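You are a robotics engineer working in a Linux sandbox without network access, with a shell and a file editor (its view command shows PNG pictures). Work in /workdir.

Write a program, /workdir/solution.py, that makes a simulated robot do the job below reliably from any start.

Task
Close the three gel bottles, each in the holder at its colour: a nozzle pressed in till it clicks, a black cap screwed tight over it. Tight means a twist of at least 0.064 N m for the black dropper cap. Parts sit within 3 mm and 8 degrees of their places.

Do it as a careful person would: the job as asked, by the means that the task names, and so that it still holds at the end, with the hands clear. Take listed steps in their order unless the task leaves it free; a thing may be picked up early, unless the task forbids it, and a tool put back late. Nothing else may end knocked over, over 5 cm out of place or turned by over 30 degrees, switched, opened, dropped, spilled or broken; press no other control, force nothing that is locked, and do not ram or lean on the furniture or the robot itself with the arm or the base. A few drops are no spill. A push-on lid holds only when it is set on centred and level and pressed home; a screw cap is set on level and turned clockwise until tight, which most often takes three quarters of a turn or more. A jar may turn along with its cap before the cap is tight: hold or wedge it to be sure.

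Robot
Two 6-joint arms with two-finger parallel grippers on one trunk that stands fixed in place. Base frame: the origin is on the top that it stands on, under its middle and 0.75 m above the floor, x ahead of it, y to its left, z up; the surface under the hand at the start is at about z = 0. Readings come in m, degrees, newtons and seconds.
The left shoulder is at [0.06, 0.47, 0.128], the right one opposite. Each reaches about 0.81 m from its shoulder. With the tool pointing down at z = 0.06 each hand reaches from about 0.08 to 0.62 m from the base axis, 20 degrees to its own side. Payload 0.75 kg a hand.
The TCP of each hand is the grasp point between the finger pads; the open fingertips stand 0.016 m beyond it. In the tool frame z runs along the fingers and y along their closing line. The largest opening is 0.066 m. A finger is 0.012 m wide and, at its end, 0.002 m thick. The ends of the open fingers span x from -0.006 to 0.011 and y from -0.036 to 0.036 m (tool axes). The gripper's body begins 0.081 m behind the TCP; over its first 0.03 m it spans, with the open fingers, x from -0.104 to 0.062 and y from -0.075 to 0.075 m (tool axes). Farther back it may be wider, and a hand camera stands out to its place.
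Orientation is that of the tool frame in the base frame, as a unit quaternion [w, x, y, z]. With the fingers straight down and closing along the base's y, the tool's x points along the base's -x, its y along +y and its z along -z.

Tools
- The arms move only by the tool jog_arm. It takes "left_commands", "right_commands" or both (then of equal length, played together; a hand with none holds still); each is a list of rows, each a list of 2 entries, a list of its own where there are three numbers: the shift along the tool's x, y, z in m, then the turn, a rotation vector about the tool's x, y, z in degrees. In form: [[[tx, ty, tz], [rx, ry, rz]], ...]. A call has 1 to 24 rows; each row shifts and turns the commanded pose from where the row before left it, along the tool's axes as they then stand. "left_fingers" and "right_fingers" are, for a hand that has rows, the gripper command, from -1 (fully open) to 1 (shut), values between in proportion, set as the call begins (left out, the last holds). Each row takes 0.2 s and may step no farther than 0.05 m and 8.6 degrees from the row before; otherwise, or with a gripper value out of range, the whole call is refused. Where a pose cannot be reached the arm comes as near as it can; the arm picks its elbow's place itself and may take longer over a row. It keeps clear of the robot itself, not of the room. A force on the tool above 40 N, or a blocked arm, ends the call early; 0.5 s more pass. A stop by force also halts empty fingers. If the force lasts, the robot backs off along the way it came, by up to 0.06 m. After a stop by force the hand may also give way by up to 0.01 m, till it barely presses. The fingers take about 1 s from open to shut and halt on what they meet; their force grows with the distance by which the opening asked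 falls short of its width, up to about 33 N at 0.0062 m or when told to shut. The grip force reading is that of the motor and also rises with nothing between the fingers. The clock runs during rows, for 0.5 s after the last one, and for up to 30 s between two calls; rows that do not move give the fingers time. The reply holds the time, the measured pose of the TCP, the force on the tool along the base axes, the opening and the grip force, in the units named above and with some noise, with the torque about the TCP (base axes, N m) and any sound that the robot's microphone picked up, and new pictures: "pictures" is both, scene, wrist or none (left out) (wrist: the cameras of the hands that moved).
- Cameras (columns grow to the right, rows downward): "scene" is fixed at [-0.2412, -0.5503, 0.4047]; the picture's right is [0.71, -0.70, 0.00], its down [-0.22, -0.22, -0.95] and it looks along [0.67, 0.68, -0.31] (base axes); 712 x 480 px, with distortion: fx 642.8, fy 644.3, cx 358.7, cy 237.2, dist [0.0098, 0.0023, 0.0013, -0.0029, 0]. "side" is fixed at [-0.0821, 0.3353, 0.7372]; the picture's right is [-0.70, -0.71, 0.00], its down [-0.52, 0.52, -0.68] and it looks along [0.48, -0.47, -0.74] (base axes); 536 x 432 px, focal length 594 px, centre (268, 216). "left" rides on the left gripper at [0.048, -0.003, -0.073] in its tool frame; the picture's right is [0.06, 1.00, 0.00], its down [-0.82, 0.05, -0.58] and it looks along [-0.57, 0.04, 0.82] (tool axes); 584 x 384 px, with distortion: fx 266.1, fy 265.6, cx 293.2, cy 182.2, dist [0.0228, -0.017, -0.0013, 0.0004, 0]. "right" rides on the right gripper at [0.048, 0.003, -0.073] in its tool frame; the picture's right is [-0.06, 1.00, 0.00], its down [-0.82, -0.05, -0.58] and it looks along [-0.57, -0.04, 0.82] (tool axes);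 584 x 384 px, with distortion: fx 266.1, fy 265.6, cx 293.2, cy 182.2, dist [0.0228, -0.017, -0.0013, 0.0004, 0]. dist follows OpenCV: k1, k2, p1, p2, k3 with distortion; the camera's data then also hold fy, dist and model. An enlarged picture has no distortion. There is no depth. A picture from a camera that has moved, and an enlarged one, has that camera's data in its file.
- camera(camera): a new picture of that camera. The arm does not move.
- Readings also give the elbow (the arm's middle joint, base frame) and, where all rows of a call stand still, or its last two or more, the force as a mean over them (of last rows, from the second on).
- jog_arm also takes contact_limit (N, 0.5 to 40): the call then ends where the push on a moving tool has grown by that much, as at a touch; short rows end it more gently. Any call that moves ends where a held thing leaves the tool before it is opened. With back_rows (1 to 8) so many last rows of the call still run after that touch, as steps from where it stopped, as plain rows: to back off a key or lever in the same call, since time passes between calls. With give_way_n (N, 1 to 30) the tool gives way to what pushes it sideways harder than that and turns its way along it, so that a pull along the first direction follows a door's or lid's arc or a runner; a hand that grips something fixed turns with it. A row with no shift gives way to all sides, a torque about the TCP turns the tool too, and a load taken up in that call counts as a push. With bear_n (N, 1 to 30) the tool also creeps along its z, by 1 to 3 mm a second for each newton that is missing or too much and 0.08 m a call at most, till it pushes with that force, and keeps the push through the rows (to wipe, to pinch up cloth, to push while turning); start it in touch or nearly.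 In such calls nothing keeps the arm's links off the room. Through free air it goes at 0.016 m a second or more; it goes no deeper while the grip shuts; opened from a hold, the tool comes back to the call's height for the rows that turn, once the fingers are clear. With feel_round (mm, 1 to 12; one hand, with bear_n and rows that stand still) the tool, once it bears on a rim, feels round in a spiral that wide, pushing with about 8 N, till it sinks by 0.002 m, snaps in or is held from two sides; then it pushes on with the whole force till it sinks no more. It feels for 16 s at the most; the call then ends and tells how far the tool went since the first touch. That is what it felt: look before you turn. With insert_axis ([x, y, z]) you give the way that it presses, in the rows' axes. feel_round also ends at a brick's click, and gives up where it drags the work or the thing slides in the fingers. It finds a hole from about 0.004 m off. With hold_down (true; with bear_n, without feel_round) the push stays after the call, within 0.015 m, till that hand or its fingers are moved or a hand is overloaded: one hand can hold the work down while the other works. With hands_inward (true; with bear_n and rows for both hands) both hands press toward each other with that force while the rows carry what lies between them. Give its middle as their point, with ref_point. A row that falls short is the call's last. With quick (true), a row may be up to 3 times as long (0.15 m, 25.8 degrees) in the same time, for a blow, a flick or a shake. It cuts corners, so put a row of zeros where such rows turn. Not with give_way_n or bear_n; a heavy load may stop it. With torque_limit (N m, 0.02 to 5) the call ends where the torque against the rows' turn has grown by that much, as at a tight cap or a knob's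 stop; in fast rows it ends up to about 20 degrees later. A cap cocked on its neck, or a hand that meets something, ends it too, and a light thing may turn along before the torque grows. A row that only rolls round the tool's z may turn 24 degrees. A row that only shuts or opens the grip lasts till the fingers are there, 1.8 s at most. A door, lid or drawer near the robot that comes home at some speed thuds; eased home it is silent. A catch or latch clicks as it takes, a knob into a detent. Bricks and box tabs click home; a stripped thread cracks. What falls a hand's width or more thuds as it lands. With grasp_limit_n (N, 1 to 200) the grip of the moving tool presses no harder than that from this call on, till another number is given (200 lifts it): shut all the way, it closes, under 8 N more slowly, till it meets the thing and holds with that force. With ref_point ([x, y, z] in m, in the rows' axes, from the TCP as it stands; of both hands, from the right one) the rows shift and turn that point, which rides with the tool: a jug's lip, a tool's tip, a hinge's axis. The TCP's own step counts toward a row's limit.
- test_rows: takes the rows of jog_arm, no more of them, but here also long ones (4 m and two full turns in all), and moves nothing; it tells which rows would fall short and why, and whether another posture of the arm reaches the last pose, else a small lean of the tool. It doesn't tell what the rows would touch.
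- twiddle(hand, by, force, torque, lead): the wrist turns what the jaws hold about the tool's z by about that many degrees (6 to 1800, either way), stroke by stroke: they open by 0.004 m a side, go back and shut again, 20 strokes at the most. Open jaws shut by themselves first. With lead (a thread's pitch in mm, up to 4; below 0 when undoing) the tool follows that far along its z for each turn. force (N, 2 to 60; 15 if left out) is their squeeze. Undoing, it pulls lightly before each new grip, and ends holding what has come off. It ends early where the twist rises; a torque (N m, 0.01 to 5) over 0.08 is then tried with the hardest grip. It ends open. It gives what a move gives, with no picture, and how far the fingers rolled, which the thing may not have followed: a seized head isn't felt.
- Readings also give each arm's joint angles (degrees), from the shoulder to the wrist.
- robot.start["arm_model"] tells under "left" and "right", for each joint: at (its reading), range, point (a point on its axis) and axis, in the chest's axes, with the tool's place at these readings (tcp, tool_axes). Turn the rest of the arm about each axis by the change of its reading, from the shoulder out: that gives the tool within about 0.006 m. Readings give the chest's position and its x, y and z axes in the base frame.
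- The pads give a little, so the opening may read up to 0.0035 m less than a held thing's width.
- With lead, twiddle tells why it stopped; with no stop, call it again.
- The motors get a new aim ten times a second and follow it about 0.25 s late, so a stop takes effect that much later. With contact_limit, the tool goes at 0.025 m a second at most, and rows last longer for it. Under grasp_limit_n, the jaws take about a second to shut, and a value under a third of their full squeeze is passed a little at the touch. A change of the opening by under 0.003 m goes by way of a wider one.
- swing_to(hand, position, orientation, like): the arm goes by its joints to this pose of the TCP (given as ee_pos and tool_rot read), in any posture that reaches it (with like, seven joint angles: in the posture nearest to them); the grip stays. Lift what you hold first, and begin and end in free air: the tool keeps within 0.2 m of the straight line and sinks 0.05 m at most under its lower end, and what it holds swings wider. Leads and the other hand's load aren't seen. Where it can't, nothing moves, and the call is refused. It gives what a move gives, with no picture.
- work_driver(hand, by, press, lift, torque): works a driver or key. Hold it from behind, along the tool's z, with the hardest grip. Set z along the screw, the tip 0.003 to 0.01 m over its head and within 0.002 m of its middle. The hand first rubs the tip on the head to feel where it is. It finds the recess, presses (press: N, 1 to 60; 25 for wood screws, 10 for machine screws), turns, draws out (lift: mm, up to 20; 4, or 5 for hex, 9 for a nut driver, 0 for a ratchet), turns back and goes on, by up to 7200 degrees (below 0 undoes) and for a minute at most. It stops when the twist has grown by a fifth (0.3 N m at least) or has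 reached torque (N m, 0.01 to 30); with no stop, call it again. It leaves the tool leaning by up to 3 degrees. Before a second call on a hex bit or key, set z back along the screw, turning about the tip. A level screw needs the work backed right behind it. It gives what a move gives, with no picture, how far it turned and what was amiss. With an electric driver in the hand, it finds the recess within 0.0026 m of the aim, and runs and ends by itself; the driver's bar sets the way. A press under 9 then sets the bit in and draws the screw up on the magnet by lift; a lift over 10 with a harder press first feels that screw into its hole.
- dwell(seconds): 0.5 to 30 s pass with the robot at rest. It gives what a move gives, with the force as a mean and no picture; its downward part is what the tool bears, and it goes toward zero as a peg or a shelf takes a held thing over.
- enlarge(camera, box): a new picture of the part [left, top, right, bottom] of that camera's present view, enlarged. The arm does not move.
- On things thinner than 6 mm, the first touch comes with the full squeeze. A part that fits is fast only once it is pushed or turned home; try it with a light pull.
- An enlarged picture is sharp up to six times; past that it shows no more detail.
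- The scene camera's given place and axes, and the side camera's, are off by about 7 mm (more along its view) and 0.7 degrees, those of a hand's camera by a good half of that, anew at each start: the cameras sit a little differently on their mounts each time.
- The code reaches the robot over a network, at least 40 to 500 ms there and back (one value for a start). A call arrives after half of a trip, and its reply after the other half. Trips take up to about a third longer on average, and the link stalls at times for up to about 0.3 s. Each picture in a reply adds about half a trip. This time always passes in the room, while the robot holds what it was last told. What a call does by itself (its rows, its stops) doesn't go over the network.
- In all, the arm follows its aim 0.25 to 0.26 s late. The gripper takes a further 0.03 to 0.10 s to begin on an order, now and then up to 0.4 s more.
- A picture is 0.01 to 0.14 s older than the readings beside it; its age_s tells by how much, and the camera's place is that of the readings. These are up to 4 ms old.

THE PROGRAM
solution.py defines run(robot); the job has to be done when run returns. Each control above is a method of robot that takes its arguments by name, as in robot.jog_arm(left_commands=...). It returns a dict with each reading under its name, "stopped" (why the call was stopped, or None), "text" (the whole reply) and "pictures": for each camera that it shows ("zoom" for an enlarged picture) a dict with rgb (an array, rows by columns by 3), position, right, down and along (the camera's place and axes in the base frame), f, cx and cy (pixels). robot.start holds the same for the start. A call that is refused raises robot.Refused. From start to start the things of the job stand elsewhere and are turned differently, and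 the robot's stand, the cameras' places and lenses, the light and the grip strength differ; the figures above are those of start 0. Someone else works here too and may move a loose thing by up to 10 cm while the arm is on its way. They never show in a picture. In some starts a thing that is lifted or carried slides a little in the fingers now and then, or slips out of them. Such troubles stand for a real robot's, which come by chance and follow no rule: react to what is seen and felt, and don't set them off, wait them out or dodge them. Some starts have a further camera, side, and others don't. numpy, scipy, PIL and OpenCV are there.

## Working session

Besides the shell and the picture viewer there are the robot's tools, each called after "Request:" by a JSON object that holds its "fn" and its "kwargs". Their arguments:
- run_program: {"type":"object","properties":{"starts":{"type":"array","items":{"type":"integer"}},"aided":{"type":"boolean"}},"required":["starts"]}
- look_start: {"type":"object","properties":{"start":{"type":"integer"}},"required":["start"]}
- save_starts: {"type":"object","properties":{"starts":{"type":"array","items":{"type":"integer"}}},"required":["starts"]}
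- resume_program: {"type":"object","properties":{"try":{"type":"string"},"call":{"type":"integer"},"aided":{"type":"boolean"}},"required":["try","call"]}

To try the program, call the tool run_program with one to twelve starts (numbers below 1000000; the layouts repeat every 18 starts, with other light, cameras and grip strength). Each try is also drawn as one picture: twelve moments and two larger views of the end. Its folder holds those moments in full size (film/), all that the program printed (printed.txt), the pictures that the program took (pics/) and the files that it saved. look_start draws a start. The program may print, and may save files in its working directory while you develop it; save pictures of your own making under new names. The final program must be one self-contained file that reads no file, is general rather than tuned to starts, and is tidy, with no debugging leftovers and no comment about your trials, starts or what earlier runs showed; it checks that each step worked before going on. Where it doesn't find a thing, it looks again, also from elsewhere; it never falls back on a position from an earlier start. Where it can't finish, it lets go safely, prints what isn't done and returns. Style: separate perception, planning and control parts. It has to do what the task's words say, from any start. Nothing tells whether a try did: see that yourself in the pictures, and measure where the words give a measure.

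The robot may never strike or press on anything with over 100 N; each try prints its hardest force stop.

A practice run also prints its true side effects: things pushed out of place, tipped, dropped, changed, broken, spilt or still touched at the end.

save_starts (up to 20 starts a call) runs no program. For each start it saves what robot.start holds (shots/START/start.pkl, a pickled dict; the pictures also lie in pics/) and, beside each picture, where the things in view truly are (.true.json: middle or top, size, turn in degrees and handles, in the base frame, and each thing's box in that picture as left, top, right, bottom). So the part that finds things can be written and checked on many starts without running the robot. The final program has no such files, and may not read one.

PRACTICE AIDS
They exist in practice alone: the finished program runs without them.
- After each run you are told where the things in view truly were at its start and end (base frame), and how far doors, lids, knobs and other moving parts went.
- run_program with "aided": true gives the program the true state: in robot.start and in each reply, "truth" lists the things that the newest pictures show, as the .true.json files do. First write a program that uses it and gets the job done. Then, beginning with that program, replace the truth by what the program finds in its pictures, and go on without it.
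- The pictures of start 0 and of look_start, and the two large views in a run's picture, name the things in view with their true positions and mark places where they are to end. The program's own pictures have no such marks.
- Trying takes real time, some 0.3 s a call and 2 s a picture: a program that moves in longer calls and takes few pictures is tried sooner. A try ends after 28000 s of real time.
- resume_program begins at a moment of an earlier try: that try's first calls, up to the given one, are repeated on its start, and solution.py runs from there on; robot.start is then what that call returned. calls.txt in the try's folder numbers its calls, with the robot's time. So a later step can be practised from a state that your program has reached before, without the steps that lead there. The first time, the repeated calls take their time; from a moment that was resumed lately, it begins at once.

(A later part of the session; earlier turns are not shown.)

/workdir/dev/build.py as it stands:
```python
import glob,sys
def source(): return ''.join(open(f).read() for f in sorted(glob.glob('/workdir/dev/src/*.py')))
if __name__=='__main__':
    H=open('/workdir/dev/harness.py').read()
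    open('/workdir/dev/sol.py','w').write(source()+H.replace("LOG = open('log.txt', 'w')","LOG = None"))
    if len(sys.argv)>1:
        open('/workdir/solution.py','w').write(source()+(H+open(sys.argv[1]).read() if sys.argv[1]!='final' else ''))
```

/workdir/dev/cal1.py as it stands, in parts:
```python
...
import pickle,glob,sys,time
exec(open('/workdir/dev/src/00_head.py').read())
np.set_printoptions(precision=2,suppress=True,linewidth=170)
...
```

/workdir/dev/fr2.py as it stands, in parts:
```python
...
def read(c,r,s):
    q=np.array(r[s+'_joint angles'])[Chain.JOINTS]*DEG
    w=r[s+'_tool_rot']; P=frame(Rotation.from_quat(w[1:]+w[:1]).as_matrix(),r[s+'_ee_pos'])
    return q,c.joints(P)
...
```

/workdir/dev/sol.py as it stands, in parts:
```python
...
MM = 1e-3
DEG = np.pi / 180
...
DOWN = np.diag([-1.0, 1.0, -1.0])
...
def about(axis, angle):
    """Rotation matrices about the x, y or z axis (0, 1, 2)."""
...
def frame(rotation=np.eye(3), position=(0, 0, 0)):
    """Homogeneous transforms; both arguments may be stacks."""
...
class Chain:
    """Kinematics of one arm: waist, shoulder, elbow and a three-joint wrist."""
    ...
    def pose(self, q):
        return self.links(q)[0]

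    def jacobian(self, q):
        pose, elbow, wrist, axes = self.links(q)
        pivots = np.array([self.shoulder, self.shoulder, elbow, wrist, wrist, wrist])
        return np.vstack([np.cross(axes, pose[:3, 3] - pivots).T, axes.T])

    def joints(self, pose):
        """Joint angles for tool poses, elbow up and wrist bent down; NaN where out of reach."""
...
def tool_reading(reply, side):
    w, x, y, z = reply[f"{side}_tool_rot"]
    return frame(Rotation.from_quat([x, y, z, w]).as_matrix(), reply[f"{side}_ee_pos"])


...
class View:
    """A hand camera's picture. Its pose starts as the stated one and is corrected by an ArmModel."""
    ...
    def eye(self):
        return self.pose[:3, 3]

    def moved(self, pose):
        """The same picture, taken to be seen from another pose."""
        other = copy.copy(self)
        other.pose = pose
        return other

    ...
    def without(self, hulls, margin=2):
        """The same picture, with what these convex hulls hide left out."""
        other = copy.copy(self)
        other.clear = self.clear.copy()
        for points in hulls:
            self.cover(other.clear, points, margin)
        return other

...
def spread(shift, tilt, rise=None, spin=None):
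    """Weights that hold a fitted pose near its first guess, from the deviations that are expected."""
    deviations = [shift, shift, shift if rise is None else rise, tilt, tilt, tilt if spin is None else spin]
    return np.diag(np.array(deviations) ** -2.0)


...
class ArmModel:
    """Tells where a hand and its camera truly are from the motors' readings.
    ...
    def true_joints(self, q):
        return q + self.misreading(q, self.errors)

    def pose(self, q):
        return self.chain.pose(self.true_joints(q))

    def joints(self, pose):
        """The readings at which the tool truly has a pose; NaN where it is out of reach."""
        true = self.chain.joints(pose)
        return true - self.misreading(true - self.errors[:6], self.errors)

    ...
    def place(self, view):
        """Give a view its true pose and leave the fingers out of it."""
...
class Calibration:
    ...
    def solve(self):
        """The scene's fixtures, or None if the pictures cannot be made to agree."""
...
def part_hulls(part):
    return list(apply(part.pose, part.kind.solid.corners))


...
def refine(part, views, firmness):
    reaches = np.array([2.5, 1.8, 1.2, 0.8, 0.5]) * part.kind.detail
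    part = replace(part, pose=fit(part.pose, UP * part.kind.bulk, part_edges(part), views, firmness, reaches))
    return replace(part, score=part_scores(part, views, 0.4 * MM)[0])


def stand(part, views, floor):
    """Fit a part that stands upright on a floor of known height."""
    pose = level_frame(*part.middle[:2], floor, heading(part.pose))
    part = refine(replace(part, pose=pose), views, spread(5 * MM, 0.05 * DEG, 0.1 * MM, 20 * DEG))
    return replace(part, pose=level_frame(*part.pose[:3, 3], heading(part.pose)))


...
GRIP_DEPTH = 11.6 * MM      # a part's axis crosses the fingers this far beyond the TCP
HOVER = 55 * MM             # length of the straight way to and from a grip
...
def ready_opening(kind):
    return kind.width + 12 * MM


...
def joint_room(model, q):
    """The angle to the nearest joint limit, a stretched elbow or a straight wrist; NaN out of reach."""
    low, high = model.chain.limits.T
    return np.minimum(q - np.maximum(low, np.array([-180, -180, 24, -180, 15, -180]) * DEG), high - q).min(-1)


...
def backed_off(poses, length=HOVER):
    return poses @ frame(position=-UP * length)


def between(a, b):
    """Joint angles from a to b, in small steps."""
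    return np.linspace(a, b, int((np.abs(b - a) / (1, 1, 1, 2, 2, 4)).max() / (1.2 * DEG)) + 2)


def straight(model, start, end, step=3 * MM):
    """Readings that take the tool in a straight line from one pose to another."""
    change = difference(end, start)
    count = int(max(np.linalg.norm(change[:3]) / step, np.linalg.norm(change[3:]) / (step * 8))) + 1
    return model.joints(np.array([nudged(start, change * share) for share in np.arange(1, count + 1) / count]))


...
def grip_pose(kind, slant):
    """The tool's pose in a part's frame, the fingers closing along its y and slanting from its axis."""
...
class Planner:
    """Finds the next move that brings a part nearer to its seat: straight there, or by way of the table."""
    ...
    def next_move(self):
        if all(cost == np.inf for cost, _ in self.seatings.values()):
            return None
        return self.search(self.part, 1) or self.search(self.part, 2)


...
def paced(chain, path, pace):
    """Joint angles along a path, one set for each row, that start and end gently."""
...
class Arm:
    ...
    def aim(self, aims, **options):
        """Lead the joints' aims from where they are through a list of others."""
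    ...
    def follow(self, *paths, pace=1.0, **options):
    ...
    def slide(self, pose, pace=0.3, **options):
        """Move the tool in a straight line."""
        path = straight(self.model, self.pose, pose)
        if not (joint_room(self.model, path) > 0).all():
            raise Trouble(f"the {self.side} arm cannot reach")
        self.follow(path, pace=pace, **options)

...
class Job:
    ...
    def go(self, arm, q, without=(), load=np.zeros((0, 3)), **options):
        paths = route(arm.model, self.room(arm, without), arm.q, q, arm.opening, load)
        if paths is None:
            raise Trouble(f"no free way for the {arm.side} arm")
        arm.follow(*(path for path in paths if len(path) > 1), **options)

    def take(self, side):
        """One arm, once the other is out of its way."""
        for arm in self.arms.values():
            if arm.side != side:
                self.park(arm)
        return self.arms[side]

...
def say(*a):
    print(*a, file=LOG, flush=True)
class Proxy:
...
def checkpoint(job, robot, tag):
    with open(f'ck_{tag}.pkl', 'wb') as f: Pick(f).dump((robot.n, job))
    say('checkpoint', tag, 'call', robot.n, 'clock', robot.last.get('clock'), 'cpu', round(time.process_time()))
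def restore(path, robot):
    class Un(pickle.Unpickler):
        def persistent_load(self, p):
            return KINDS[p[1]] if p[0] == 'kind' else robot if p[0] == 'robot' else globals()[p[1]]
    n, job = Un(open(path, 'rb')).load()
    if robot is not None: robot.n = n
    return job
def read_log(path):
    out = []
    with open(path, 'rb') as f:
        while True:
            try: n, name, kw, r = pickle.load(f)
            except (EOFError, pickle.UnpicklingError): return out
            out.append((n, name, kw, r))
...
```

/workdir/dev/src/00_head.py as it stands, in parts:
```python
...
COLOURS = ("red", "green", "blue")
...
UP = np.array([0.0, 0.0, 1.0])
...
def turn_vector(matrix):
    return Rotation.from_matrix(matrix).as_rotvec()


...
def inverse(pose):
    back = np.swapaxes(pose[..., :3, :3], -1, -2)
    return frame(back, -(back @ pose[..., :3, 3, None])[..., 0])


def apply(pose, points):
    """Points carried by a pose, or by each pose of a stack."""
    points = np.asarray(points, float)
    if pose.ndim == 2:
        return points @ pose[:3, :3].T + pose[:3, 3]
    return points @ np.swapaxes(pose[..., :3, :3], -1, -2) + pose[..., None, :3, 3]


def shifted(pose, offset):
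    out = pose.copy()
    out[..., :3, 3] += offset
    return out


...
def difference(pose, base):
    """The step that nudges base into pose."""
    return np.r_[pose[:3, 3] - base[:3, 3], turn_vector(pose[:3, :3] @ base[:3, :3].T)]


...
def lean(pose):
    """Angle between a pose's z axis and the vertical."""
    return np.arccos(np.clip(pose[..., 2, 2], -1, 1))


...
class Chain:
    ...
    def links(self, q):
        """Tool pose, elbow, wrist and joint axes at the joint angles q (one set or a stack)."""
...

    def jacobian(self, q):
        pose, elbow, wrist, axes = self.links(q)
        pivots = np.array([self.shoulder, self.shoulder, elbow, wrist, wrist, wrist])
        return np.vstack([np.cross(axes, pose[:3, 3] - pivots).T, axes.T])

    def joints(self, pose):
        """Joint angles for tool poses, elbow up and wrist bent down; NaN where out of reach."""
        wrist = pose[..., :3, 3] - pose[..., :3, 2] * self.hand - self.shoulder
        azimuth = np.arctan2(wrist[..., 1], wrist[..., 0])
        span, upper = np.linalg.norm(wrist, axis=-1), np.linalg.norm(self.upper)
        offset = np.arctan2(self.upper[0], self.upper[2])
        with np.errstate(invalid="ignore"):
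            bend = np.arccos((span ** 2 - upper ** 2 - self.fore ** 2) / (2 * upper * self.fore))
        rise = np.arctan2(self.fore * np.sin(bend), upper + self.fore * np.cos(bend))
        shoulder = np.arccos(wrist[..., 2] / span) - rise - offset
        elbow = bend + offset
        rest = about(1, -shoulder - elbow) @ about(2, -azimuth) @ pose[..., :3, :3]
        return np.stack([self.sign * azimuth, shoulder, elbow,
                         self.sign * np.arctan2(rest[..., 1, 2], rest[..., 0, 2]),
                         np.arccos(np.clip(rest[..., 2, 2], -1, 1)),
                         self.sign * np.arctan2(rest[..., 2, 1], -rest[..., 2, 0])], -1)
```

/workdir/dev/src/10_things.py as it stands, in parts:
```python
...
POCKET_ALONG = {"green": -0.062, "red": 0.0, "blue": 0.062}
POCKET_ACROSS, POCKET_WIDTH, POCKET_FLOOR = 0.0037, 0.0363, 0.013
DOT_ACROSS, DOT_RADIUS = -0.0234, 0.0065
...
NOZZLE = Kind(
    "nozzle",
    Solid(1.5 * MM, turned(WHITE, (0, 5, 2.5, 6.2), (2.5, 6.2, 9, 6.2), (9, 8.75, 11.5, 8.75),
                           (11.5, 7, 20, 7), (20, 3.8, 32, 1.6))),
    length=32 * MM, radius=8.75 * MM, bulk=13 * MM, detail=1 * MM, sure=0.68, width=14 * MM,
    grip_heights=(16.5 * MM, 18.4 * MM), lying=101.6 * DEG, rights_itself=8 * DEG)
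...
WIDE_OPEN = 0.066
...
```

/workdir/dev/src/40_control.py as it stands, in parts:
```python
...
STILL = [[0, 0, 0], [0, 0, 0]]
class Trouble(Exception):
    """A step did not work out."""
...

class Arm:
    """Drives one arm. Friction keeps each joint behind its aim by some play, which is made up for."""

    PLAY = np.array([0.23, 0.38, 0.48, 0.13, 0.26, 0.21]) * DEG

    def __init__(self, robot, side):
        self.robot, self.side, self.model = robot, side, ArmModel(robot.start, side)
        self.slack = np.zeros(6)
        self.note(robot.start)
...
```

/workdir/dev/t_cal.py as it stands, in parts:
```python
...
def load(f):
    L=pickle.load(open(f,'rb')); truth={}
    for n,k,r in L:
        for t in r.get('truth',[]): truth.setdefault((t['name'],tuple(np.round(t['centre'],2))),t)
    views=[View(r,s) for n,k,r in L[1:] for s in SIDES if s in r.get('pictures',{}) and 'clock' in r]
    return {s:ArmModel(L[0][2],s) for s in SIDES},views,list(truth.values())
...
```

Request:
{"fn": "run_program", "kwargs": {"starts": [227,233,230,216], "aided": true}}

```text
start 227: the program ran to its end; ended at 271 s after 130 calls; force stops 0; side effects: none; picture: runs/011_start227/film.png
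truly, at the start (base frame, m): bottle holder middle [0.23, 0.023, 0.022], turned -10.0 degrees; green gel bottle middle [0.408, 0.096, 0.047], turned 115.0 degrees; red gel bottle middle [0.186, 0.161, 0.047], turned -173.0 degrees; blue gel bottle middle [0.295, 0.203, 0.047], turned 135.0 degrees; dropper nozzle middle [0.387, 0.046, 0.028], turned -90.0 degrees; dropper nozzle middle [0.387, -0.002, 0.028], turned -90.0 degrees; dropper nozzle middle [0.433, -0.054, 0.025], turned 118.0 degrees; black dropper cap middle [0.113, -0.091, 0.022], turned 55.0 degrees; black dropper cap middle [0.279, -0.18, 0.031], turned 87.0 degrees; black dropper cap middle [0.347, -0.137, 0.031], turned -11.0 degrees; grey project board middle [0.307, -0.002, 0.011], turned -90.0 degrees; leaflet middle [0.584, 0.027, 0.133], turned -90.0 degrees
truly, at the end (base frame, m): bottle holder middle [0.23, 0.023, 0.022], turned -10.0 degrees; green gel bottle middle [0.408, 0.096, 0.047], turned 115.0 degrees; red gel bottle middle [0.186, 0.161, 0.047], turned -173.0 degrees; blue gel bottle middle [0.295, 0.203, 0.047], turned 135.0 degrees; dropper nozzle middle [0.387, 0.046, 0.028], turned -90.0 degrees; dropper nozzle middle [0.387, -0.002, 0.028], turned -90.0 degrees; dropper nozzle middle [0.433, -0.054, 0.025], turned 118.0 degrees; black dropper cap middle [0.113, -0.091, 0.022], turned 55.0 degrees; black dropper cap middle [0.279, -0.18, 0.031], turned 87.0 degrees; black dropper cap middle [0.347, -0.137, 0.031], turned -11.0 degrees; grey project board middle [0.307, -0.002, 0.011], turned -90.0 degrees; blue painting t-shirt middle [0.322, -0.677, 0.044]; leaflet middle [0.584, 0.027, 0.133], turned -90.0 degrees

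start 233: the program ran to its end; ended at 296 s after 129 calls; force stops 0; side effects: none; picture: runs/011_start233/film.png
truly, at the start (base frame, m): bottle holder middle [0.26, 0.014, 0.022], turned -91.0 degrees; green gel bottle middle [0.415, 0.175, 0.047], turned 147.0 degrees; red gel bottle middle [0.197, 0.143, 0.047], turned -90.0 degrees; blue gel bottle middle [0.323, 0.217, 0.047], turned -91.0 degrees; dropper nozzle middle [0.435, 0.105, 0.025], turned 91.0 degrees; dropper nozzle middle [0.437, 0.04, 0.025], turned -166.0 degrees; dropper nozzle middle [0.335, -0.042, 0.025], turned -175.0 degrees; black dropper cap middle [0.107, -0.094, 0.022], turned -45.0 degrees; black dropper cap middle [0.305, -0.192, 0.031], turned -91.0 degrees; black dropper cap middle [0.336, -0.121, 0.031], turned -158.0 degrees; grey project board middle [0.309, 0.013, 0.011], turned -91.0 degrees; leaflet middle [0.565, -0.046, 0.133], turned -91.0 degrees
truly, at the end (base frame, m): bottle holder middle [0.26, 0.014, 0.022], turned -91.0 degrees; green gel bottle middle [0.415, 0.175, 0.047], turned 147.0 degrees; red gel bottle middle [0.197, 0.143, 0.047], turned -90.0 degrees; blue gel bottle middle [0.323, 0.217, 0.047], turned -91.0 degrees; dropper nozzle middle [0.435, 0.105, 0.025], turned 91.0 degrees; dropper nozzle middle [0.437, 0.04, 0.025], turned -166.0 degrees; dropper nozzle middle [0.335, -0.042, 0.025], turned -175.0 degrees; black dropper cap middle [0.107, -0.094, 0.022], turned -45.0 degrees; black dropper cap middle [0.305, -0.192, 0.031], turned -91.0 degrees; black dropper cap middle [0.336, -0.121, 0.031], turned -158.0 degrees; grey project board middle [0.309, 0.013, 0.011], turned -91.0 degrees; blue painting t-shirt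 middle [0.322, -0.677, 0.044]; leaflet middle [0.565, -0.046, 0.133], turned -91.0 degrees

start 230: the program ran to its end; ended at 305 s after 131 calls; force stops 0; side effects: none; picture: runs/011_start230/film.png
truly, at the start (base frame, m): bottle holder middle [0.19, -0.079, 0.022], turned -151.0 degrees; green gel bottle middle [0.345, 0.044, 0.047], turned -109.0 degrees; red gel bottle middle [0.21, 0.074, 0.047], turned 7.0 degrees; blue gel bottle middle [0.248, 0.173, 0.047], turned 80.0 degrees; dropper nozzle middle [0.376, -0.038, 0.025], turned 138.0 degrees; dropper nozzle middle [0.331, -0.063, 0.028], turned -86.0 degrees; dropper nozzle middle [0.36, -0.095, 0.025], turned 79.0 degrees; black dropper cap middle [0.251, -0.203, 0.031], turned 37.0 degrees; black dropper cap middle [0.293, -0.266, 0.031], turned -92.0 degrees; black dropper cap middle [0.354, -0.246, 0.031], turned -68.0 degrees; leaflet middle [0.525, -0.037, 0.133], turned -92.0 degrees; grey project board middle [0.251, -0.069, 0.011], turned -86.0 degrees
truly, at the end (base frame, m): bottle holder middle [0.19, -0.079, 0.022], turned -151.0 degrees; green gel bottle middle [0.345, 0.044, 0.047], turned -109.0 degrees; red gel bottle middle [0.21, 0.074, 0.047], turned 7.0 degrees; blue gel bottle middle [0.248, 0.173, 0.047], turned 80.0 degrees; dropper nozzle middle [0.376, -0.038, 0.025], turned 138.0 degrees; dropper nozzle middle [0.331, -0.063, 0.028], turned -86.0 degrees; dropper nozzle middle [0.36, -0.095, 0.025], turned 79.0 degrees; black dropper cap middle [0.251, -0.203, 0.031], turned 37.0 degrees; black dropper cap middle [0.293, -0.266, 0.031], turned -92.0 degrees; black dropper cap middle [0.354, -0.246, 0.031], turned -68.0 degrees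; grey project board middle [0.251, -0.069, 0.011], turned -86.0 degrees; leaflet middle [0.525, -0.037, 0.133], turned -92.0 degrees; blue painting t-shirt middle [0.272, -0.727, 0.044]

start 216: the program ran to its end; ended at 304 s after 131 calls; force stops 0; side effects: none; picture: runs/011_start216/film.png
truly, at the start (base frame, m): bottle holder middle [0.302, -0.047, 0.022], turned -96.0 degrees; green gel bottle middle [0.389, 0.071, 0.047], turned 20.0 degrees; red gel bottle middle [0.318, 0.141, 0.047], turned -158.0 degrees; blue gel bottle middle [0.381, 0.152, 0.047], turned -96.0 degrees; dropper nozzle middle [0.471, 0.026, 0.016], turned 146.0 degrees; dropper nozzle middle [0.474, -0.1, 0.025], turned 145.0 degrees; dropper nozzle middle [0.37, -0.111, 0.025], turned -101.0 degrees; black dropper cap middle [0.186, -0.124, 0.012], turned 88.0 degrees; black dropper cap middle [0.309, -0.248, 0.031], turned 177.0 degrees; black dropper cap middle [0.439, -0.197, 0.031], turned -1.0 degrees; grey project board middle [0.351, -0.051, 0.011], turned -96.0 degrees; leaflet middle [0.62, -0.05, 0.133], turned -90.0 degrees
truly, at the end (base frame, m): bottle holder middle [0.302, -0.047, 0.022], turned -96.0 degrees; green gel bottle middle [0.389, 0.071, 0.047], turned 20.0 degrees; red gel bottle middle [0.318, 0.141, 0.047], turned -158.0 degrees; blue gel bottle middle [0.381, 0.152, 0.047], turned -96.0 degrees; dropper nozzle middle [0.471, 0.026, 0.016], turned 146.0 degrees; dropper nozzle middle [0.474, -0.1, 0.025], turned 145.0 degrees; dropper nozzle middle [0.37, -0.111, 0.025], turned -101.0 degrees; black dropper cap middle [0.186, -0.124, 0.012], turned 88.0 degrees; black dropper cap middle [0.309, -0.248, 0.031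], turned 177.0 degrees; black dropper cap middle [0.439, -0.197, 0.031], turned -1.0 degrees; grey project board middle [0.351, -0.051, 0.011], turned -96.0 degrees; leaflet middle [0.62, -0.05, 0.133], turned -90.0 degrees; blue painting t-shirt middle [0.372, -0.727, 0.044]
```

```bash
cd /workdir; cat > dev/t.py <<'E'
from off import *
import collections
S=collections.defaultdict(list)
for d in sorted(glob.glob('runs/011*/id.pkl')):
    O=pickle.load(open(d,'rb')); c=Chain(read_log(d.replace('id.','log.'))[0][3],'left')
    for i,(t,tag,a,q,e,qt,F) in enumerate(O):
        R=about(2,-c.sign*q[0]); 
        if tag.startswith('down'): e=e-O[i-1][4]-c.jacobian(q)[:3,1]*(q[1]-O[i-1][3][1])*(1,1,0)
        S[tag].append(R@e*1000)
        if tag=='slide': S['slideq'].append((q-qt)/DEG); S['zr'].append((np.hypot(*(c.pose(q)[:2,3]-c.shoulder[:2])),(q-qt)[1]/DEG,(q-qt)[2]/DEG))
for k in sorted(S):
    v=np.array(S[k]); print(k,len(v),'mean',v.mean(0),'sd',v.std(0),'lat<.5',np.mean(np.hypot(v[:,0],v[:,1])<.5).round(2))
z=np.array(S['zr']); print(np.polyfit(z[:,0],z[:,1],1),np.polyfit(z[:,0],z[:,2],1))
E
OMP_NUM_THREADS=1 python3 dev/t.py
```

```text
down0 32 mean [ 0.72 -0.09 -1.62] sd [0.63 0.61 1.08] lat<.5 0.22
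down1 32 mean [ 0.34 -0.01 -1.6 ] sd [0.5  0.39 1.25] lat<.5 0.34
slide 64 mean [ 0.3  -0.12 -0.62] sd [1.02 1.39 1.43] lat<.5 0.17
slideq 64 mean [-0.    0.17 -0.09  0.04  0.03 -0.01] sd [0.17 0.24 0.34 0.23 0.31 0.29] lat<.5 0.88
w0_0 16 mean [-1.27  0.07 -2.39] sd [0.8  1.26 1.02] lat<.5 0.0
w0_1 16 mean [-0.14  0.02 -3.03] sd [1.1  0.66 1.27] lat<.5 0.0
w0_2 16 mean [-0.03 -0.   -3.21] sd [0.58 0.7  1.66] lat<.5 0.31
w0_3 16 mean [-0.36 -0.1  -3.45] sd [0.52 0.39 1.77] lat<.5 0.38
w1_0 16 mean [-1.12  0.42 -3.33] sd [0.56 0.95 1.11] lat<.5 0.06
w1_1 16 mean [-0.39 -0.22 -4.06] sd [0.95 0.68 1.17] lat<.5 0.06
w1_2 16 mean [-0.15  0.25 -4.34] sd [0.78 0.8  1.05] lat<.5 0.19
w1_3 16 mean [ 0.18 -0.05 -4.68] sd [0.75 0.64 1.14] lat<.5 0.19
w2_0 16 mean [-1.07  0.34 -2.79] sd [0.8  0.84 1.02] lat<.5 0.0
w2_1 16 mean [-0.39 -0.21 -3.31] sd [0.74 0.44 1.11] lat<.5 0.38
w2_2 16 mean [ 0.07 -0.17 -3.53] sd [0.53 0.72 1.26] lat<.5 0.25
w2_3 16 mean [-0.04 -0.01 -3.71] sd [0.57 0.65 1.54] lat<.5 0.31
w3_0 16 mean [-1.35  0.26 -2.13] sd [0.66 0.83 1.41] lat<.5 0.06
w3_1 16 mean [-0.22 -0.22 -2.75] sd [0.91 0.62 1.43] lat<.5 0.44
w3_2 16 mean [-0.1   0.01 -3.18] sd [0.78 0.62 1.45] lat<.5 0.25
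w3_3 16 mean [ 0.05  0.05 -3.55] sd [0.93 0.35 1.38] lat<.5 0.25
zr 64 mean [ 0.39  0.17 -0.09] sd [0.08 0.24 0.34] lat<.5 0.67
[-0.69  0.43] [-0.91  0.27]
```

```bash
cd /workdir; cat > dev/x4.py <<'E'
def run(robot):
    robot = Proxy(robot); job = Job(robot); arm = job.take('left'); c = arm.model.chain; out = []
    rs = np.random.RandomState(int(os.getcwd()[-3:])); H = np.array([.15, .62, .38, .2, .2, .2]) * DEG; arm.PLAY = H
    for trial in range(16):
        while True:
            P = frame(about(2, rs.uniform(-1, 1)) @ DOWN, (rs.uniform(.15, .38), rs.uniform(-.08, .3), rs.uniform(.125, .14)))
            if joint_room(arm.model, c.joints(backed_off(P))) > 5 * DEG and np.hypot(*P[:2, 3]) > .19: break
        arm.follow(between(arm.q, c.joints(backed_off(P))))
        A = [arm.q + arm.slack]
        def do(tag, aims):
            arm.aim([A[0]] + list(aims)); A[0] = aims[-1]
            out.append((trial, tag, A[0], arm.q, arm.pose[:3, 3] - P[:3, 3], c.joints(P), arm.reply['left_force']))
        def ramp(a, b, n): return list(np.linspace(a, b, n + 1)[1:])
        qs = paced(c, np.vstack([arm.q, straight(arm.model, arm.pose, P)]), .3); sl = arm.slack; q = arm.q; aims = []
        for s in qs: sl = np.clip(sl + 25 * (s - q), -H, H); q = s; aims.append(s + sl)
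        do('slide', aims)
        do('centre', ramp(A[0], A[0] - sl, 2)); v = trial % 4
        off = A[0] - arm.q
        for k in range(4):
            e = P[:3, 3] - arm.pose[:3, 3]; d = np.zeros(6); J = [[1, 3, 4], [1, 3, 4], [0, 1, 2], [1, 3, 4]][v]
            d[J] = np.linalg.solve(c.jacobian(arm.q)[:3, J], e)
            if abs(e[2]) < 1.2 * MM and v != 2: d[1] = 0
            if v in (0, 2):      # plain pulse
                d[np.abs(d) * np.linalg.norm(c.jacobian(arm.q)[:3], axis=0) < .25 * MM] = 0
                goal = arm.q + d + off; out_ = goal + np.sign(d) * H
                do(f'w{v}_{k}', ramp(A[0], out_, 3) + [out_, out_, goal])
            else:
                d[np.abs(d) * np.linalg.norm(c.jacobian(arm.q)[:3], axis=0) < .25 * MM] = 0
                goal = arm.q + d + off; out_ = goal + np.sign(d) * H; W = np.array([0, 0, 0, 1, 1, 0]); back = A[0] - np.sign(d) * W * (.8 if v == 1 else 1.3) * DEG
                do(f'w{v}_{k}', ramp(A[0], back, 2) + ramp(back, out_, 4) + [out_, out_, goal])
        goal = A[0] + np.eye(6)[1] * (.5 * DEG + H[1])
        do(f'down', ramp(A[0], goal, 4))
        arm.slack = np.eye(6)[1] * H; arm.slide(backed_off(arm.pose))
    pickle.dump(out, open('id.pkl', 'wb'))
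E
python3 dev/build.py dev/x4.py; sed -i 's/runs\/011/runs\/012/' dev/t.py; sed -i "s/if tag.startswith('down'): e=/if tag=='centre': e=e-O[i-1][4]\n        if tag.startswith('down'): e=/" dev/t.py
```

```text
(no output)
```

Request:
{"fn": "run_program", "kwargs": {"starts": [227,233,230,216], "aided": true}}

```text
start 227: the program ran to its end; ended at 288 s after 145 calls; force stops 0; side effects: none; picture: runs/012_start227/film.png
truly, at the start (base frame, m): bottle holder middle [0.23, 0.023, 0.022], turned -10.0 degrees; green gel bottle middle [0.408, 0.096, 0.047], turned 115.0 degrees; red gel bottle middle [0.186, 0.161, 0.047], turned -173.0 degrees; blue gel bottle middle [0.295, 0.203, 0.047], turned 135.0 degrees; dropper nozzle middle [0.387, 0.046, 0.028], turned -90.0 degrees; dropper nozzle middle [0.387, -0.002, 0.028], turned -90.0 degrees; dropper nozzle middle [0.433, -0.054, 0.025], turned 118.0 degrees; black dropper cap middle [0.113, -0.091, 0.022], turned 55.0 degrees; black dropper cap middle [0.279, -0.18, 0.031], turned 87.0 degrees; black dropper cap middle [0.347, -0.137, 0.031], turned -11.0 degrees; grey project board middle [0.307, -0.002, 0.011], turned -90.0 degrees; leaflet middle [0.584, 0.027, 0.133], turned -90.0 degrees
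truly, at the end (base frame, m): bottle holder middle [0.23, 0.023, 0.022], turned -10.0 degrees; green gel bottle middle [0.408, 0.096, 0.047], turned 115.0 degrees; red gel bottle middle [0.186, 0.161, 0.047], turned -173.0 degrees; blue gel bottle middle [0.295, 0.203, 0.047], turned 135.0 degrees; dropper nozzle middle [0.387, 0.046, 0.028], turned -90.0 degrees; dropper nozzle middle [0.387, -0.002, 0.028], turned -90.0 degrees; dropper nozzle middle [0.433, -0.054, 0.025], turned 118.0 degrees; black dropper cap middle [0.113, -0.091, 0.022], turned 55.0 degrees; black dropper cap middle [0.279, -0.18, 0.031], turned 87.0 degrees; black dropper cap middle [0.347, -0.137, 0.031], turned -11.0 degrees; grey project board middle [0.307, -0.002, 0.011], turned -90.0 degrees; blue painting t-shirt middle [0.322, -0.677, 0.044]; leaflet middle [0.584, 0.027, 0.133], turned -90.0 degrees

start 233: the program ran to its end; ended at 316 s after 145 calls; force stops 0; side effects: none; picture: runs/012_start233/film.png
truly, at the start (base frame, m): bottle holder middle [0.26, 0.014, 0.022], turned -91.0 degrees; green gel bottle middle [0.415, 0.175, 0.047], turned 147.0 degrees; red gel bottle middle [0.197, 0.143, 0.047], turned -90.0 degrees; blue gel bottle middle [0.323, 0.217, 0.047], turned -91.0 degrees; dropper nozzle middle [0.435, 0.105, 0.025], turned 91.0 degrees; dropper nozzle middle [0.437, 0.04, 0.025], turned -166.0 degrees; dropper nozzle middle [0.335, -0.042, 0.025], turned -175.0 degrees; black dropper cap middle [0.107, -0.094, 0.022], turned -45.0 degrees; black dropper cap middle [0.305, -0.192, 0.031], turned -91.0 degrees; black dropper cap middle [0.336, -0.121, 0.031], turned -158.0 degrees; grey project board middle [0.309,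 0.013, 0.011], turned -91.0 degrees; leaflet middle [0.565, -0.046, 0.133], turned -91.0 degrees
truly, at the end (base frame, m): bottle holder middle [0.26, 0.014, 0.022], turned -91.0 degrees; green gel bottle middle [0.415, 0.175, 0.047], turned 147.0 degrees; red gel bottle middle [0.197, 0.143, 0.047], turned -90.0 degrees; blue gel bottle middle [0.323, 0.217, 0.047], turned -91.0 degrees; dropper nozzle middle [0.435, 0.105, 0.025], turned 91.0 degrees; dropper nozzle middle [0.437, 0.04, 0.025], turned -166.0 degrees; dropper nozzle middle [0.335, -0.042, 0.025], turned -175.0 degrees; black dropper cap middle [0.107, -0.094, 0.022], turned -45.0 degrees; black dropper cap middle [0.305, -0.192, 0.031], turned -91.0 degrees; black dropper cap middle [0.336, -0.121, 0.031], turned -158.0 degrees; grey project board middle [0.309, 0.013, 0.011], turned -91.0 degrees; blue painting t-shirt middle [0.322, -0.677, 0.044]; leaflet middle [0.565, -0.046, 0.133], turned -91.0 degrees

start 230: the program ran to its end; ended at 323 s after 145 calls; force stops 0; side effects: none; picture: runs/012_start230/film.png
truly, at the start (base frame, m): bottle holder middle [0.19, -0.079, 0.022], turned -151.0 degrees; green gel bottle middle [0.345, 0.044, 0.047], turned -109.0 degrees; red gel bottle middle [0.21, 0.074, 0.047], turned 7.0 degrees; blue gel bottle middle [0.248, 0.173, 0.047], turned 80.0 degrees; dropper nozzle middle [0.376, -0.038, 0.025], turned 138.0 degrees; dropper nozzle middle [0.331, -0.063, 0.028], turned -86.0 degrees; dropper nozzle middle [0.36, -0.095, 0.025], turned 79.0 degrees; black dropper cap middle [0.251, -0.203, 0.031], turned 37.0 degrees; black dropper cap middle [0.293, -0.266, 0.031], turned -92.0 degrees; black dropper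 cap middle [0.354, -0.246, 0.031], turned -68.0 degrees; leaflet middle [0.525, -0.037, 0.133], turned -92.0 degrees; grey project board middle [0.251, -0.069, 0.011], turned -86.0 degrees
truly, at the end (base frame, m): bottle holder middle [0.19, -0.079, 0.022], turned -151.0 degrees; green gel bottle middle [0.345, 0.044, 0.047], turned -109.0 degrees; red gel bottle middle [0.21, 0.074, 0.047], turned 7.0 degrees; blue gel bottle middle [0.248, 0.173, 0.047], turned 80.0 degrees; dropper nozzle middle [0.376, -0.038, 0.025], turned 138.0 degrees; dropper nozzle middle [0.331, -0.063, 0.028], turned -86.0 degrees; dropper nozzle middle [0.36, -0.095, 0.025], turned 79.0 degrees; black dropper cap middle [0.251, -0.203, 0.031], turned 37.0 degrees; black dropper cap middle [0.293, -0.266, 0.031], turned -92.0 degrees; black dropper cap middle [0.354, -0.246, 0.031], turned -68.0 degrees; grey project board middle [0.251, -0.069, 0.011], turned -86.0 degrees; leaflet middle [0.525, -0.037, 0.133], turned -92.0 degrees; blue painting t-shirt middle [0.272, -0.727, 0.044]

start 216: the program ran to its end; ended at 321 s after 145 calls; force stops 0; side effects: none; picture: runs/012_start216/film.png
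truly, at the start (base frame, m): bottle holder middle [0.302, -0.047, 0.022], turned -96.0 degrees; green gel bottle middle [0.389, 0.071, 0.047], turned 20.0 degrees; red gel bottle middle [0.318, 0.141, 0.047], turned -158.0 degrees; blue gel bottle middle [0.381, 0.152, 0.047], turned -96.0 degrees; dropper nozzle middle [0.471, 0.026, 0.016], turned 146.0 degrees; dropper nozzle middle [0.474, -0.1, 0.025], turned 145.0 degrees; dropper nozzle middle [0.37, -0.111, 0.025], turned -101.0 degrees; black dropper cap middle [0.186, -0.124, 0.012], turned 88.0 degrees; black dropper cap middle [0.309, -0.248, 0.031], turned 177.0 degrees; black dropper cap middle [0.439, -0.197, 0.031], turned -1.0 degrees; grey project board middle [0.351, -0.051, 0.011], turned -96.0 degrees; leaflet middle [0.62, -0.05, 0.133], turned -90.0 degrees
truly, at the end (base frame, m): bottle holder middle [0.302, -0.047, 0.022], turned -96.0 degrees; green gel bottle middle [0.389, 0.071, 0.047], turned 20.0 degrees; red gel bottle middle [0.318, 0.141, 0.047], turned -158.0 degrees; blue gel bottle middle [0.381, 0.152, 0.047], turned -96.0 degrees; dropper nozzle middle [0.471, 0.026, 0.016], turned 146.0 degrees; dropper nozzle middle [0.474, -0.1, 0.025], turned 145.0 degrees; dropper nozzle middle [0.37, -0.111, 0.025], turned -101.0 degrees; black dropper cap middle [0.186, -0.124, 0.012], turned 88.0 degrees; black dropper cap middle [0.309, -0.248, 0.031], turned 177.0 degrees; black dropper cap middle [0.439, -0.197, 0.031], turned -1.0 degrees; grey project board middle [0.351, -0.051, 0.011], turned -96.0 degrees; blue painting t-shirt middle [0.372, -0.727, 0.044]; leaflet middle [0.62, -0.05, 0.133], turned -90.0 degrees
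```

```bash
cd /workdir; OMP_NUM_THREADS=1 python3 dev/t.py
```

```text
centre 64 mean [-0.26  0.08 -0.31] sd [0.37 0.4  0.3 ] lat<.5 0.52
down 64 mean [ 0.18 -0.07 -2.75] sd [0.54 0.39 1.17] lat<.5 0.5
slide 64 mean [ 0.29  0.09 -0.61] sd [1.15 1.37 1.74] lat<.5 0.0
slideq 64 mean [-0.02  0.12 -0.04  0.01 -0.02  0.05] sd [0.21 0.27 0.35 0.25 0.28 0.33] lat<.5 0.89
w0_0 16 mean [ 0.36 -0.34  0.41] sd [0.67 0.54 0.72] lat<.5 0.25
w0_1 16 mean [0.17 0.02 0.51] sd [0.52 0.32 1.29] lat<.5 0.44
w0_2 16 mean [ 0.23 -0.28  0.72] sd [0.39 0.42 1.6 ] lat<.5 0.5
w0_3 16 mean [ 0.09 -0.24  0.94] sd [0.46 0.32 1.58] lat<.5 0.56
w1_0 16 mean [ 0.36 -0.11  0.14] sd [0.72 0.54 0.78] lat<.5 0.44
w1_1 16 mean [0.21 0.14 0.27] sd [0.77 0.65 0.84] lat<.5 0.31
w1_2 16 mean [ 0.14 -0.02  0.63] sd [0.61 0.6  1.74] lat<.5 0.19
w1_3 16 mean [0.16 0.07 0.27] sd [0.65 0.53 0.69] lat<.5 0.31
w2_0 16 mean [-0.14  0.09  0.26] sd [0.82 0.89 1.47] lat<.5 0.12
w2_1 16 mean [ 0.16 -0.02  0.34] sd [0.6  0.67 1.42] lat<.5 0.25
w2_2 16 mean [-0.01  0.16  0.2 ] sd [0.52 0.62 1.53] lat<.5 0.19
w2_3 16 mean [0.   0.14 0.39] sd [0.55 0.53 1.46] lat<.5 0.38
w3_0 16 mean [0.24 0.11 0.06] sd [0.71 0.56 0.93] lat<.5 0.25
w3_1 16 mean [ 0.01  0.07 -0.09] sd [0.44 0.67 0.73] lat<.5 0.38
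w3_2 16 mean [ 0.11 -0.06 -0.02] sd [0.67 0.45 1.32] lat<.5 0.25
w3_3 16 mean [0.02 0.08 0.43] sd [0.75 0.56 0.91] lat<.5 0.19
zr 64 mean [ 0.39  0.12 -0.04] sd [0.08 0.27 0.35] lat<.5 0.73
[0.13 0.07] [-0.05 -0.02]
```

```bash
cd /workdir; sed -i 's/POCKET_FLOOR = 0.0037, 0.0363, 0.013/POCKET_FLOOR = 0.0037, 0.0363, 0.015/' dev/src/10_things.py; python3 - <<'E'
p='/workdir/dev/src/40_control.py'; s=open(p).read()
a=s.index('class Arm:')
s=s[:a]+'''def ramp(start, end, rows):
    return list(np.linspace(start, end, rows + 1)[1:])


class Arm:
    """Drives one arm. Its joints are springs between aim and reading, and friction gives each some play."""

    PLAY = np.array([0.15, 0.62, 0.38, 0.2, 0.2, 0.2]) * DEG
    STIFFNESS = np.array([43, 265, 227, 10, 37, 10.0])      # N m per radian
    SHOULDER, WRIST = [1], [3, 4]

    def __init__(self, robot, side):
        self.robot, self.side, self.model = robot, side, ArmModel(robot.start, side)
        self.slack = np.zeros(6)
        self.note(robot.start)

    def note(self, reply):
        self.reply, self.opening = reply, reply[f"{self.side}_opening"]
        self.q = self.model.chain.joints(tool_reading(reply, self.side))

    @property
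    def pose(self):
        return self.model.pose(self.q)

    @property
    def aims(self):
        return self.q + self.slack

    def jog(self, rows, opening=None, **options):
        if opening is not None:
            options[f"{self.side}_fingers"] = float(np.clip(1 - 2 * opening / WIDE_OPEN, -1, 1))
        self.note(self.robot.jog_arm(**{f"{self.side}_commands": rows}, **options))

    def aim(self, aims, **options):
        """Lead the joints' aims from where they are through a list of others."""
        poses = self.model.chain.pose(np.array([self.aims, *aims]))
        rows = [[step[:3, 3].tolist(), (turn_vector(step[:3, :3]) / DEG).tolist()]
                for step in inverse(poses[:-1]) @ poses[1:]]
        for first in range(0, len(rows), 24):
            self.jog(rows[first:first + 24], **options)
            if self.reply["stopped"]:
                self.slack = np.zeros(6)
                raise Trouble(f"the {self.side} arm stopped: {self.reply['stopped']}")
        self.slack = aims[-1] - self.q

    def follow(self, *paths, pace=1.0, free=True, **options):
        """Move along joint paths. In free air the joints are known to end at the edge of their play."""
        aims, q, slack = [], self.q, self.slack
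        for path in paths:
            for stop in paced(self.model.chain, np.vstack([q, path]), pace):
                q, slack = stop, np.clip(slack + 25 * (stop - q), -self.PLAY, self.PLAY)
                aims.append(q + slack)
        self.aim(aims, **options)
        if free:
            self.slack = slack

    def slide(self, pose, pace=0.3, **options):
        """Move the tool in a straight line."""
        path = straight(self.model, self.pose, pose)
        if not (joint_room(self.model, path) > 0).all():
            raise Trouble(f"the {self.side} arm cannot reach")
        self.follow(path, pace=pace, **options)

    def relax(self):
        self.aim(ramp(self.aims, self.q, 2))

    def trim(self, point, target, across, up):
        """Bring a point that rides on the tool near a target by short pulses of the wrist and the shoulder."""
        self.relax()
        boost, allowed = np.zeros(6), np.array([across, across, up])
        for _ in range(6):
            here = apply(self.pose, point)
            miss = (target - here) / allowed
            if np.hypot(*miss[:2]) < 1 and abs(miss[2]) < 1:
                break
            slopes = self.model.chain.jacobian(self.model.true_joints(self.q), here) / allowed[:, None]
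            for joints in (self.WRIST, self.WRIST + self.SHOULDER):
                step = np.zeros(6)
                step[joints] = np.linalg.lstsq(slopes[:, joints], miss, rcond=None)[0]
                if np.abs(miss - slopes @ step).max() < 0.9:
                    break
            step[np.abs(step) * np.linalg.norm(slopes, axis=0) < 0.4] = 0
            before, beyond = self.q, self.q + step + np.sign(step) * (self.PLAY + boost)
            self.aim([*ramp(self.aims, beyond, 3), beyond, beyond, before + step])
            stuck = np.abs(self.q - before) < 0.3 * np.abs(step)
            boost = stuck * (boost + 0.12 * DEG)

    def lower(self, depth):
        """Sink by the shoulder alone, which keeps the other joints stuck where they are."""
        reach = self.model.chain.jacobian(self.q, self.pose[:3, 3])[2, 1]
        goal = self.aims
        goal[1] = self.q[1] - depth / reach + self.PLAY[1]
        self.aim(ramp(self.aims, goal, 4))

    def press(self, force, rows=4):
        """Push straight down on what the tool rests on."""
        torques = -force * self.model.chain.jacobian(self.q, self.pose[:3, 3])[2]
        self.aim(ramp(self.aims, self.q + torques / self.STIFFNESS + np.clip(torques, -1, 1) * self.PLAY, rows))

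    def grip(self, opening, force=200):
        aims = self.aims
        self.jog([STILL], opening, grasp_limit_n=force)
        self.slack = aims - self.q

    def look(self):
        self.aim([self.aims], pictures="wrist")
        return self.model.place(View(self.reply, self.side))
'''
open(p,'w').write(s)
p='/workdir/dev/src/00_head.py'; s=open(p).read()
a=s.index('    def jacobian'); b=s.index('    def joints(self, pose)')
s=s[:a]+'''    def jacobian(self, q, point):
        """How a point that rides on the tool moves with each joint."""
        _, elbow, wrist, axes = self.links(q)
        return np.cross(axes, point - np.array([self.shoulder, self.shoulder, elbow, wrist, wrist, wrist])).T

'''+s[b:]
open(p,'w').write(s)
E
cat > dev/xc.py <<'E'
def d6(a, b):
    d = difference(a, b); return np.r_[d[:3] * 1000, d[3:] / DEG]
def state(arm, tag):
    r = arm.reply; s = arm.side
    say(f'{arm.robot.n:3d} {tag}', 'pos', arm.pose[:3, 3] * 1000, 'F', r[s + '_force'], 'T', r[s + '_wrist_torque'][2], 'op', round(arm.opening * 1000, 1), 'gf', r[s + '_grasp_force'], 'slack', arm.slack / DEG, [l for l in r['text'].split('\n') if not l.startswith(('left_', 'right_', 'clock', 'chest', 'left joints', 'right joints'))])
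def pick(job, part, move, force):
    arm = job.take(move.side); kind = part.kind; grip = grip_pose(kind, np.array(move.slant))
    part.pose = part.pose @ frame(about(2, move.spin)); floor = part.pose[2, 3]
    job.go(arm, arm.model.joints(backed_off(part.pose @ grip)))
    p = stand(part, [arm.look()], floor); say('hover refit', d6(p.pose, part.pose), p.score); part.pose = p.pose
    arm.grip(ready_opening(kind)); point = UP * GRIP_DEPTH
    arm.slide(part.pose @ grip); say('slide err', d6(arm.pose, part.pose @ grip), arm.robot.n)
    p = stand(part, [arm.look()], floor); say('near refit', d6(p.pose, part.pose), p.score); part.pose = p.pose
    arm.trim(point, apply(part.pose @ grip, point), .8 * MM, 1.2 * MM); say('trim err', d6(arm.pose, part.pose @ grip), arm.robot.n)
    held = inverse(arm.pose) @ part.pose
    arm.grip(0, force); state(arm, 'shut'); held[1, 3] = 0
    arm.slide(shifted(arm.pose, UP * HOVER))
    return arm, held
def in_hand(arm, part, held, v):
    p = refine(replace(part, pose=held), [v.moved(arm.model.mount)], np.diag(np.array([1 * MM, 0.5 * MM, 1 * MM, 0.5 * DEG, 3 * DEG, 1 * DEG]) ** -2.0))
    say('in hand', d6(p.pose, held), round(p.score, 2), p.pose[:3, 3] * 1000); return p.pose
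def truth(robot, word):
    for t in robot.last.get('truth', []):
        if word in t['name']: say('   truth', t)
E
cat dev/xc.py - > dev/x5.py <<'E'
def nozzle(job, part, colour, off):
    bottle = job.seated[colour][0]; bottle.pose[2, 3] = POCKET_FLOOR
    move = Planner(job.models, job.scene, part, shifted(bottle.pose, UP * .067), [bottle], job.parked).next_move(); say(part, move.side, move.cost, move.last)
    arm, held = pick(job, part, move, 200)
    held = in_hand(arm, part, held, arm.look())
    load = apply(held, NOZZLE.solid.corners[:, ::4].reshape(-1, 3))
    job.go(arm, arm.model.joints(shifted(move.target, UP * .045) @ inverse(held)), [part], load)
    for h in (0.012, 0.012):
        v = arm.look(); held = in_hand(arm, part, held, v); part.pose = v.tool @ held
        b = stand(bottle, [v.without(part_hulls(part))], POCKET_FLOOR); say('bottle', d6(b.pose, bottle.pose), b.score); bottle.pose = b.pose
        T = frame(move.target[:3, :3], apply(bottle.pose, UP * (.067 + h)) + (off, 0, 0))
        if arm.pose[2, 3] > T[2, 3] + .04: arm.slide(T @ inverse(held))
    arm.trim(held[:3, 3], T[:3, 3], .5 * MM, 1.5 * MM); rel = lambda: say('    foot', (apply(arm.pose, held[:3, 3]) - apply(bottle.pose, UP * .067)) * 1000, 'lean', round(lean(arm.pose @ held) / DEG, 1)); rel()
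    arm.lower(.007); state(arm, 'lower'); rel()
    for f in (2, 4, 6, 9, 12, 16, 20, 25):
        arm.press(f); state(arm, f'press {f}'); rel()
    in_hand(arm, part, held, arm.look())
    arm.relax(); state(arm, 'relax'); rel()
    arm.grip(ready_opening(NOZZLE)); state(arm, 'open')
    arm.slide(backed_off(arm.pose, .03)); part.pose = shifted(bottle.pose, UP * .067)
    p = refine(part, [arm.look()], spread(1 * MM, 2 * DEG, 4 * MM)); say('placed', d6(p.pose, part.pose), p.score); truth(arm.robot, 'nozzle')
    arm.grip(WIDE_OPEN); job.seated[colour].append(part)
def run(robot):
    robot = Proxy(robot); job = restore('/workdir/runs/009_start227/ck_bottles.pkl', robot)
    for part, colour, off in zip([p for p in job.scene.parts if p.kind is NOZZLE], COLOURS, (0, 0, .0015)): nozzle(job, part, colour, off)
    checkpoint(job, robot, 'nozzles')
E
python3 dev/build.py dev/x5.py
```

```text
(no output)
```

Request:
{"fn": "resume_program", "kwargs": {"try": "009_start227", "call": 166, "aided": true}}

```text
start 227: the program crashed; ended at 445 s after 101 calls; force stops 0; side effects: none; picture: runs/013_start227/film.png
truly, at the start (base frame, m): bottle holder middle [0.23, 0.023, 0.022], turned -10.0 degrees; green gel bottle middle [0.408, 0.096, 0.047], turned 115.0 degrees; red gel bottle middle [0.186, 0.161, 0.047], turned -173.0 degrees; blue gel bottle middle [0.295, 0.203, 0.047], turned 135.0 degrees; dropper nozzle middle [0.387, 0.046, 0.028], turned -90.0 degrees; dropper nozzle middle [0.387, -0.002, 0.028], turned -90.0 degrees; dropper nozzle middle [0.433, -0.054, 0.025], turned 118.0 degrees; black dropper cap middle [0.113, -0.091, 0.022], turned 55.0 degrees; black dropper cap middle [0.279, -0.18, 0.031], turned 87.0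 degrees; black dropper cap middle [0.347, -0.137, 0.031], turned -11.0 degrees; grey project board middle [0.307, -0.002, 0.011], turned -90.0 degrees; leaflet middle [0.584, 0.027, 0.133], turned -90.0 degrees
truly, at the end (base frame, m): bottle holder middle [0.23, 0.023, 0.022], turned -10.0 degrees; green gel bottle middle [0.17, 0.038, 0.053], turned 170.0 degrees; red gel bottle middle [0.231, 0.027, 0.053], turned 170.0 degrees; blue gel bottle middle [0.292, 0.016, 0.053], turned 170.0 degrees; dropper nozzle middle [0.17, 0.038, 0.098], turned -118.0 degrees; dropper nozzle middle [0.231, 0.027, 0.098], turned -109.0 degrees; dropper nozzle middle [0.348, -0.057, 0.017], turned 42.0 degrees; black dropper cap middle [0.113, -0.091, 0.022], turned 55.0 degrees; black dropper cap middle [0.279, -0.181, 0.031], turned 87.0 degrees; black dropper cap middle [0.347, -0.137, 0.031], turned -11.0 degrees; grey project board middle [0.307, -0.003, 0.011], turned -90.0 degrees; leaflet middle [0.584, 0.027, 0.133], turned -90.0 degrees
Traceback (most recent call last):
  File "solution.py", line 1652, in run
    for part, colour, off in zip([p for p in job.scene.parts if p.kind is NOZZLE], COLOURS, (0, 0, .0015)): nozzle(job, part, colour, off)
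                                                                                                            ~~~~~~^^^^^^^^^^^^^^^^^^^^^^^^
  File "solution.py", line 1640, in nozzle
    arm.trim(held[:3, 3], T[:3, 3], .5 * MM, 1.5 * MM); rel = lambda: say('    foot', (apply(arm.pose, held[:3, 3]) - apply(bottle.pose, UP * .067)) * 1000, 'lean', round(lean(arm.pose @ held) / DEG, 1)); rel()
    ~~~~~~~~^^^^^^^^^^^^^^^^^^^^^^^^^^^^^^^^^^^^^^^^^^
  File "solution.py", line 1444, in trim
    self.relax()
    ~~~~~~~~~~^^
  File "solution.py", line 1440, in relax
    self.aim(ramp(self.aims, self.q, 2))
    ~~~~~~~~^^^^^^^^^^^^^^^^^^^^^^^^^^^^
  File "solution.py", line 1418, in aim
    raise Trouble(f"the {self.side} arm stopped: {self.reply['stopped']}")
<run_path>.Trouble: the right arm stopped: stopped in row 1 (right hand): the held thing left the tool; the commanded pose is now the measured one
```

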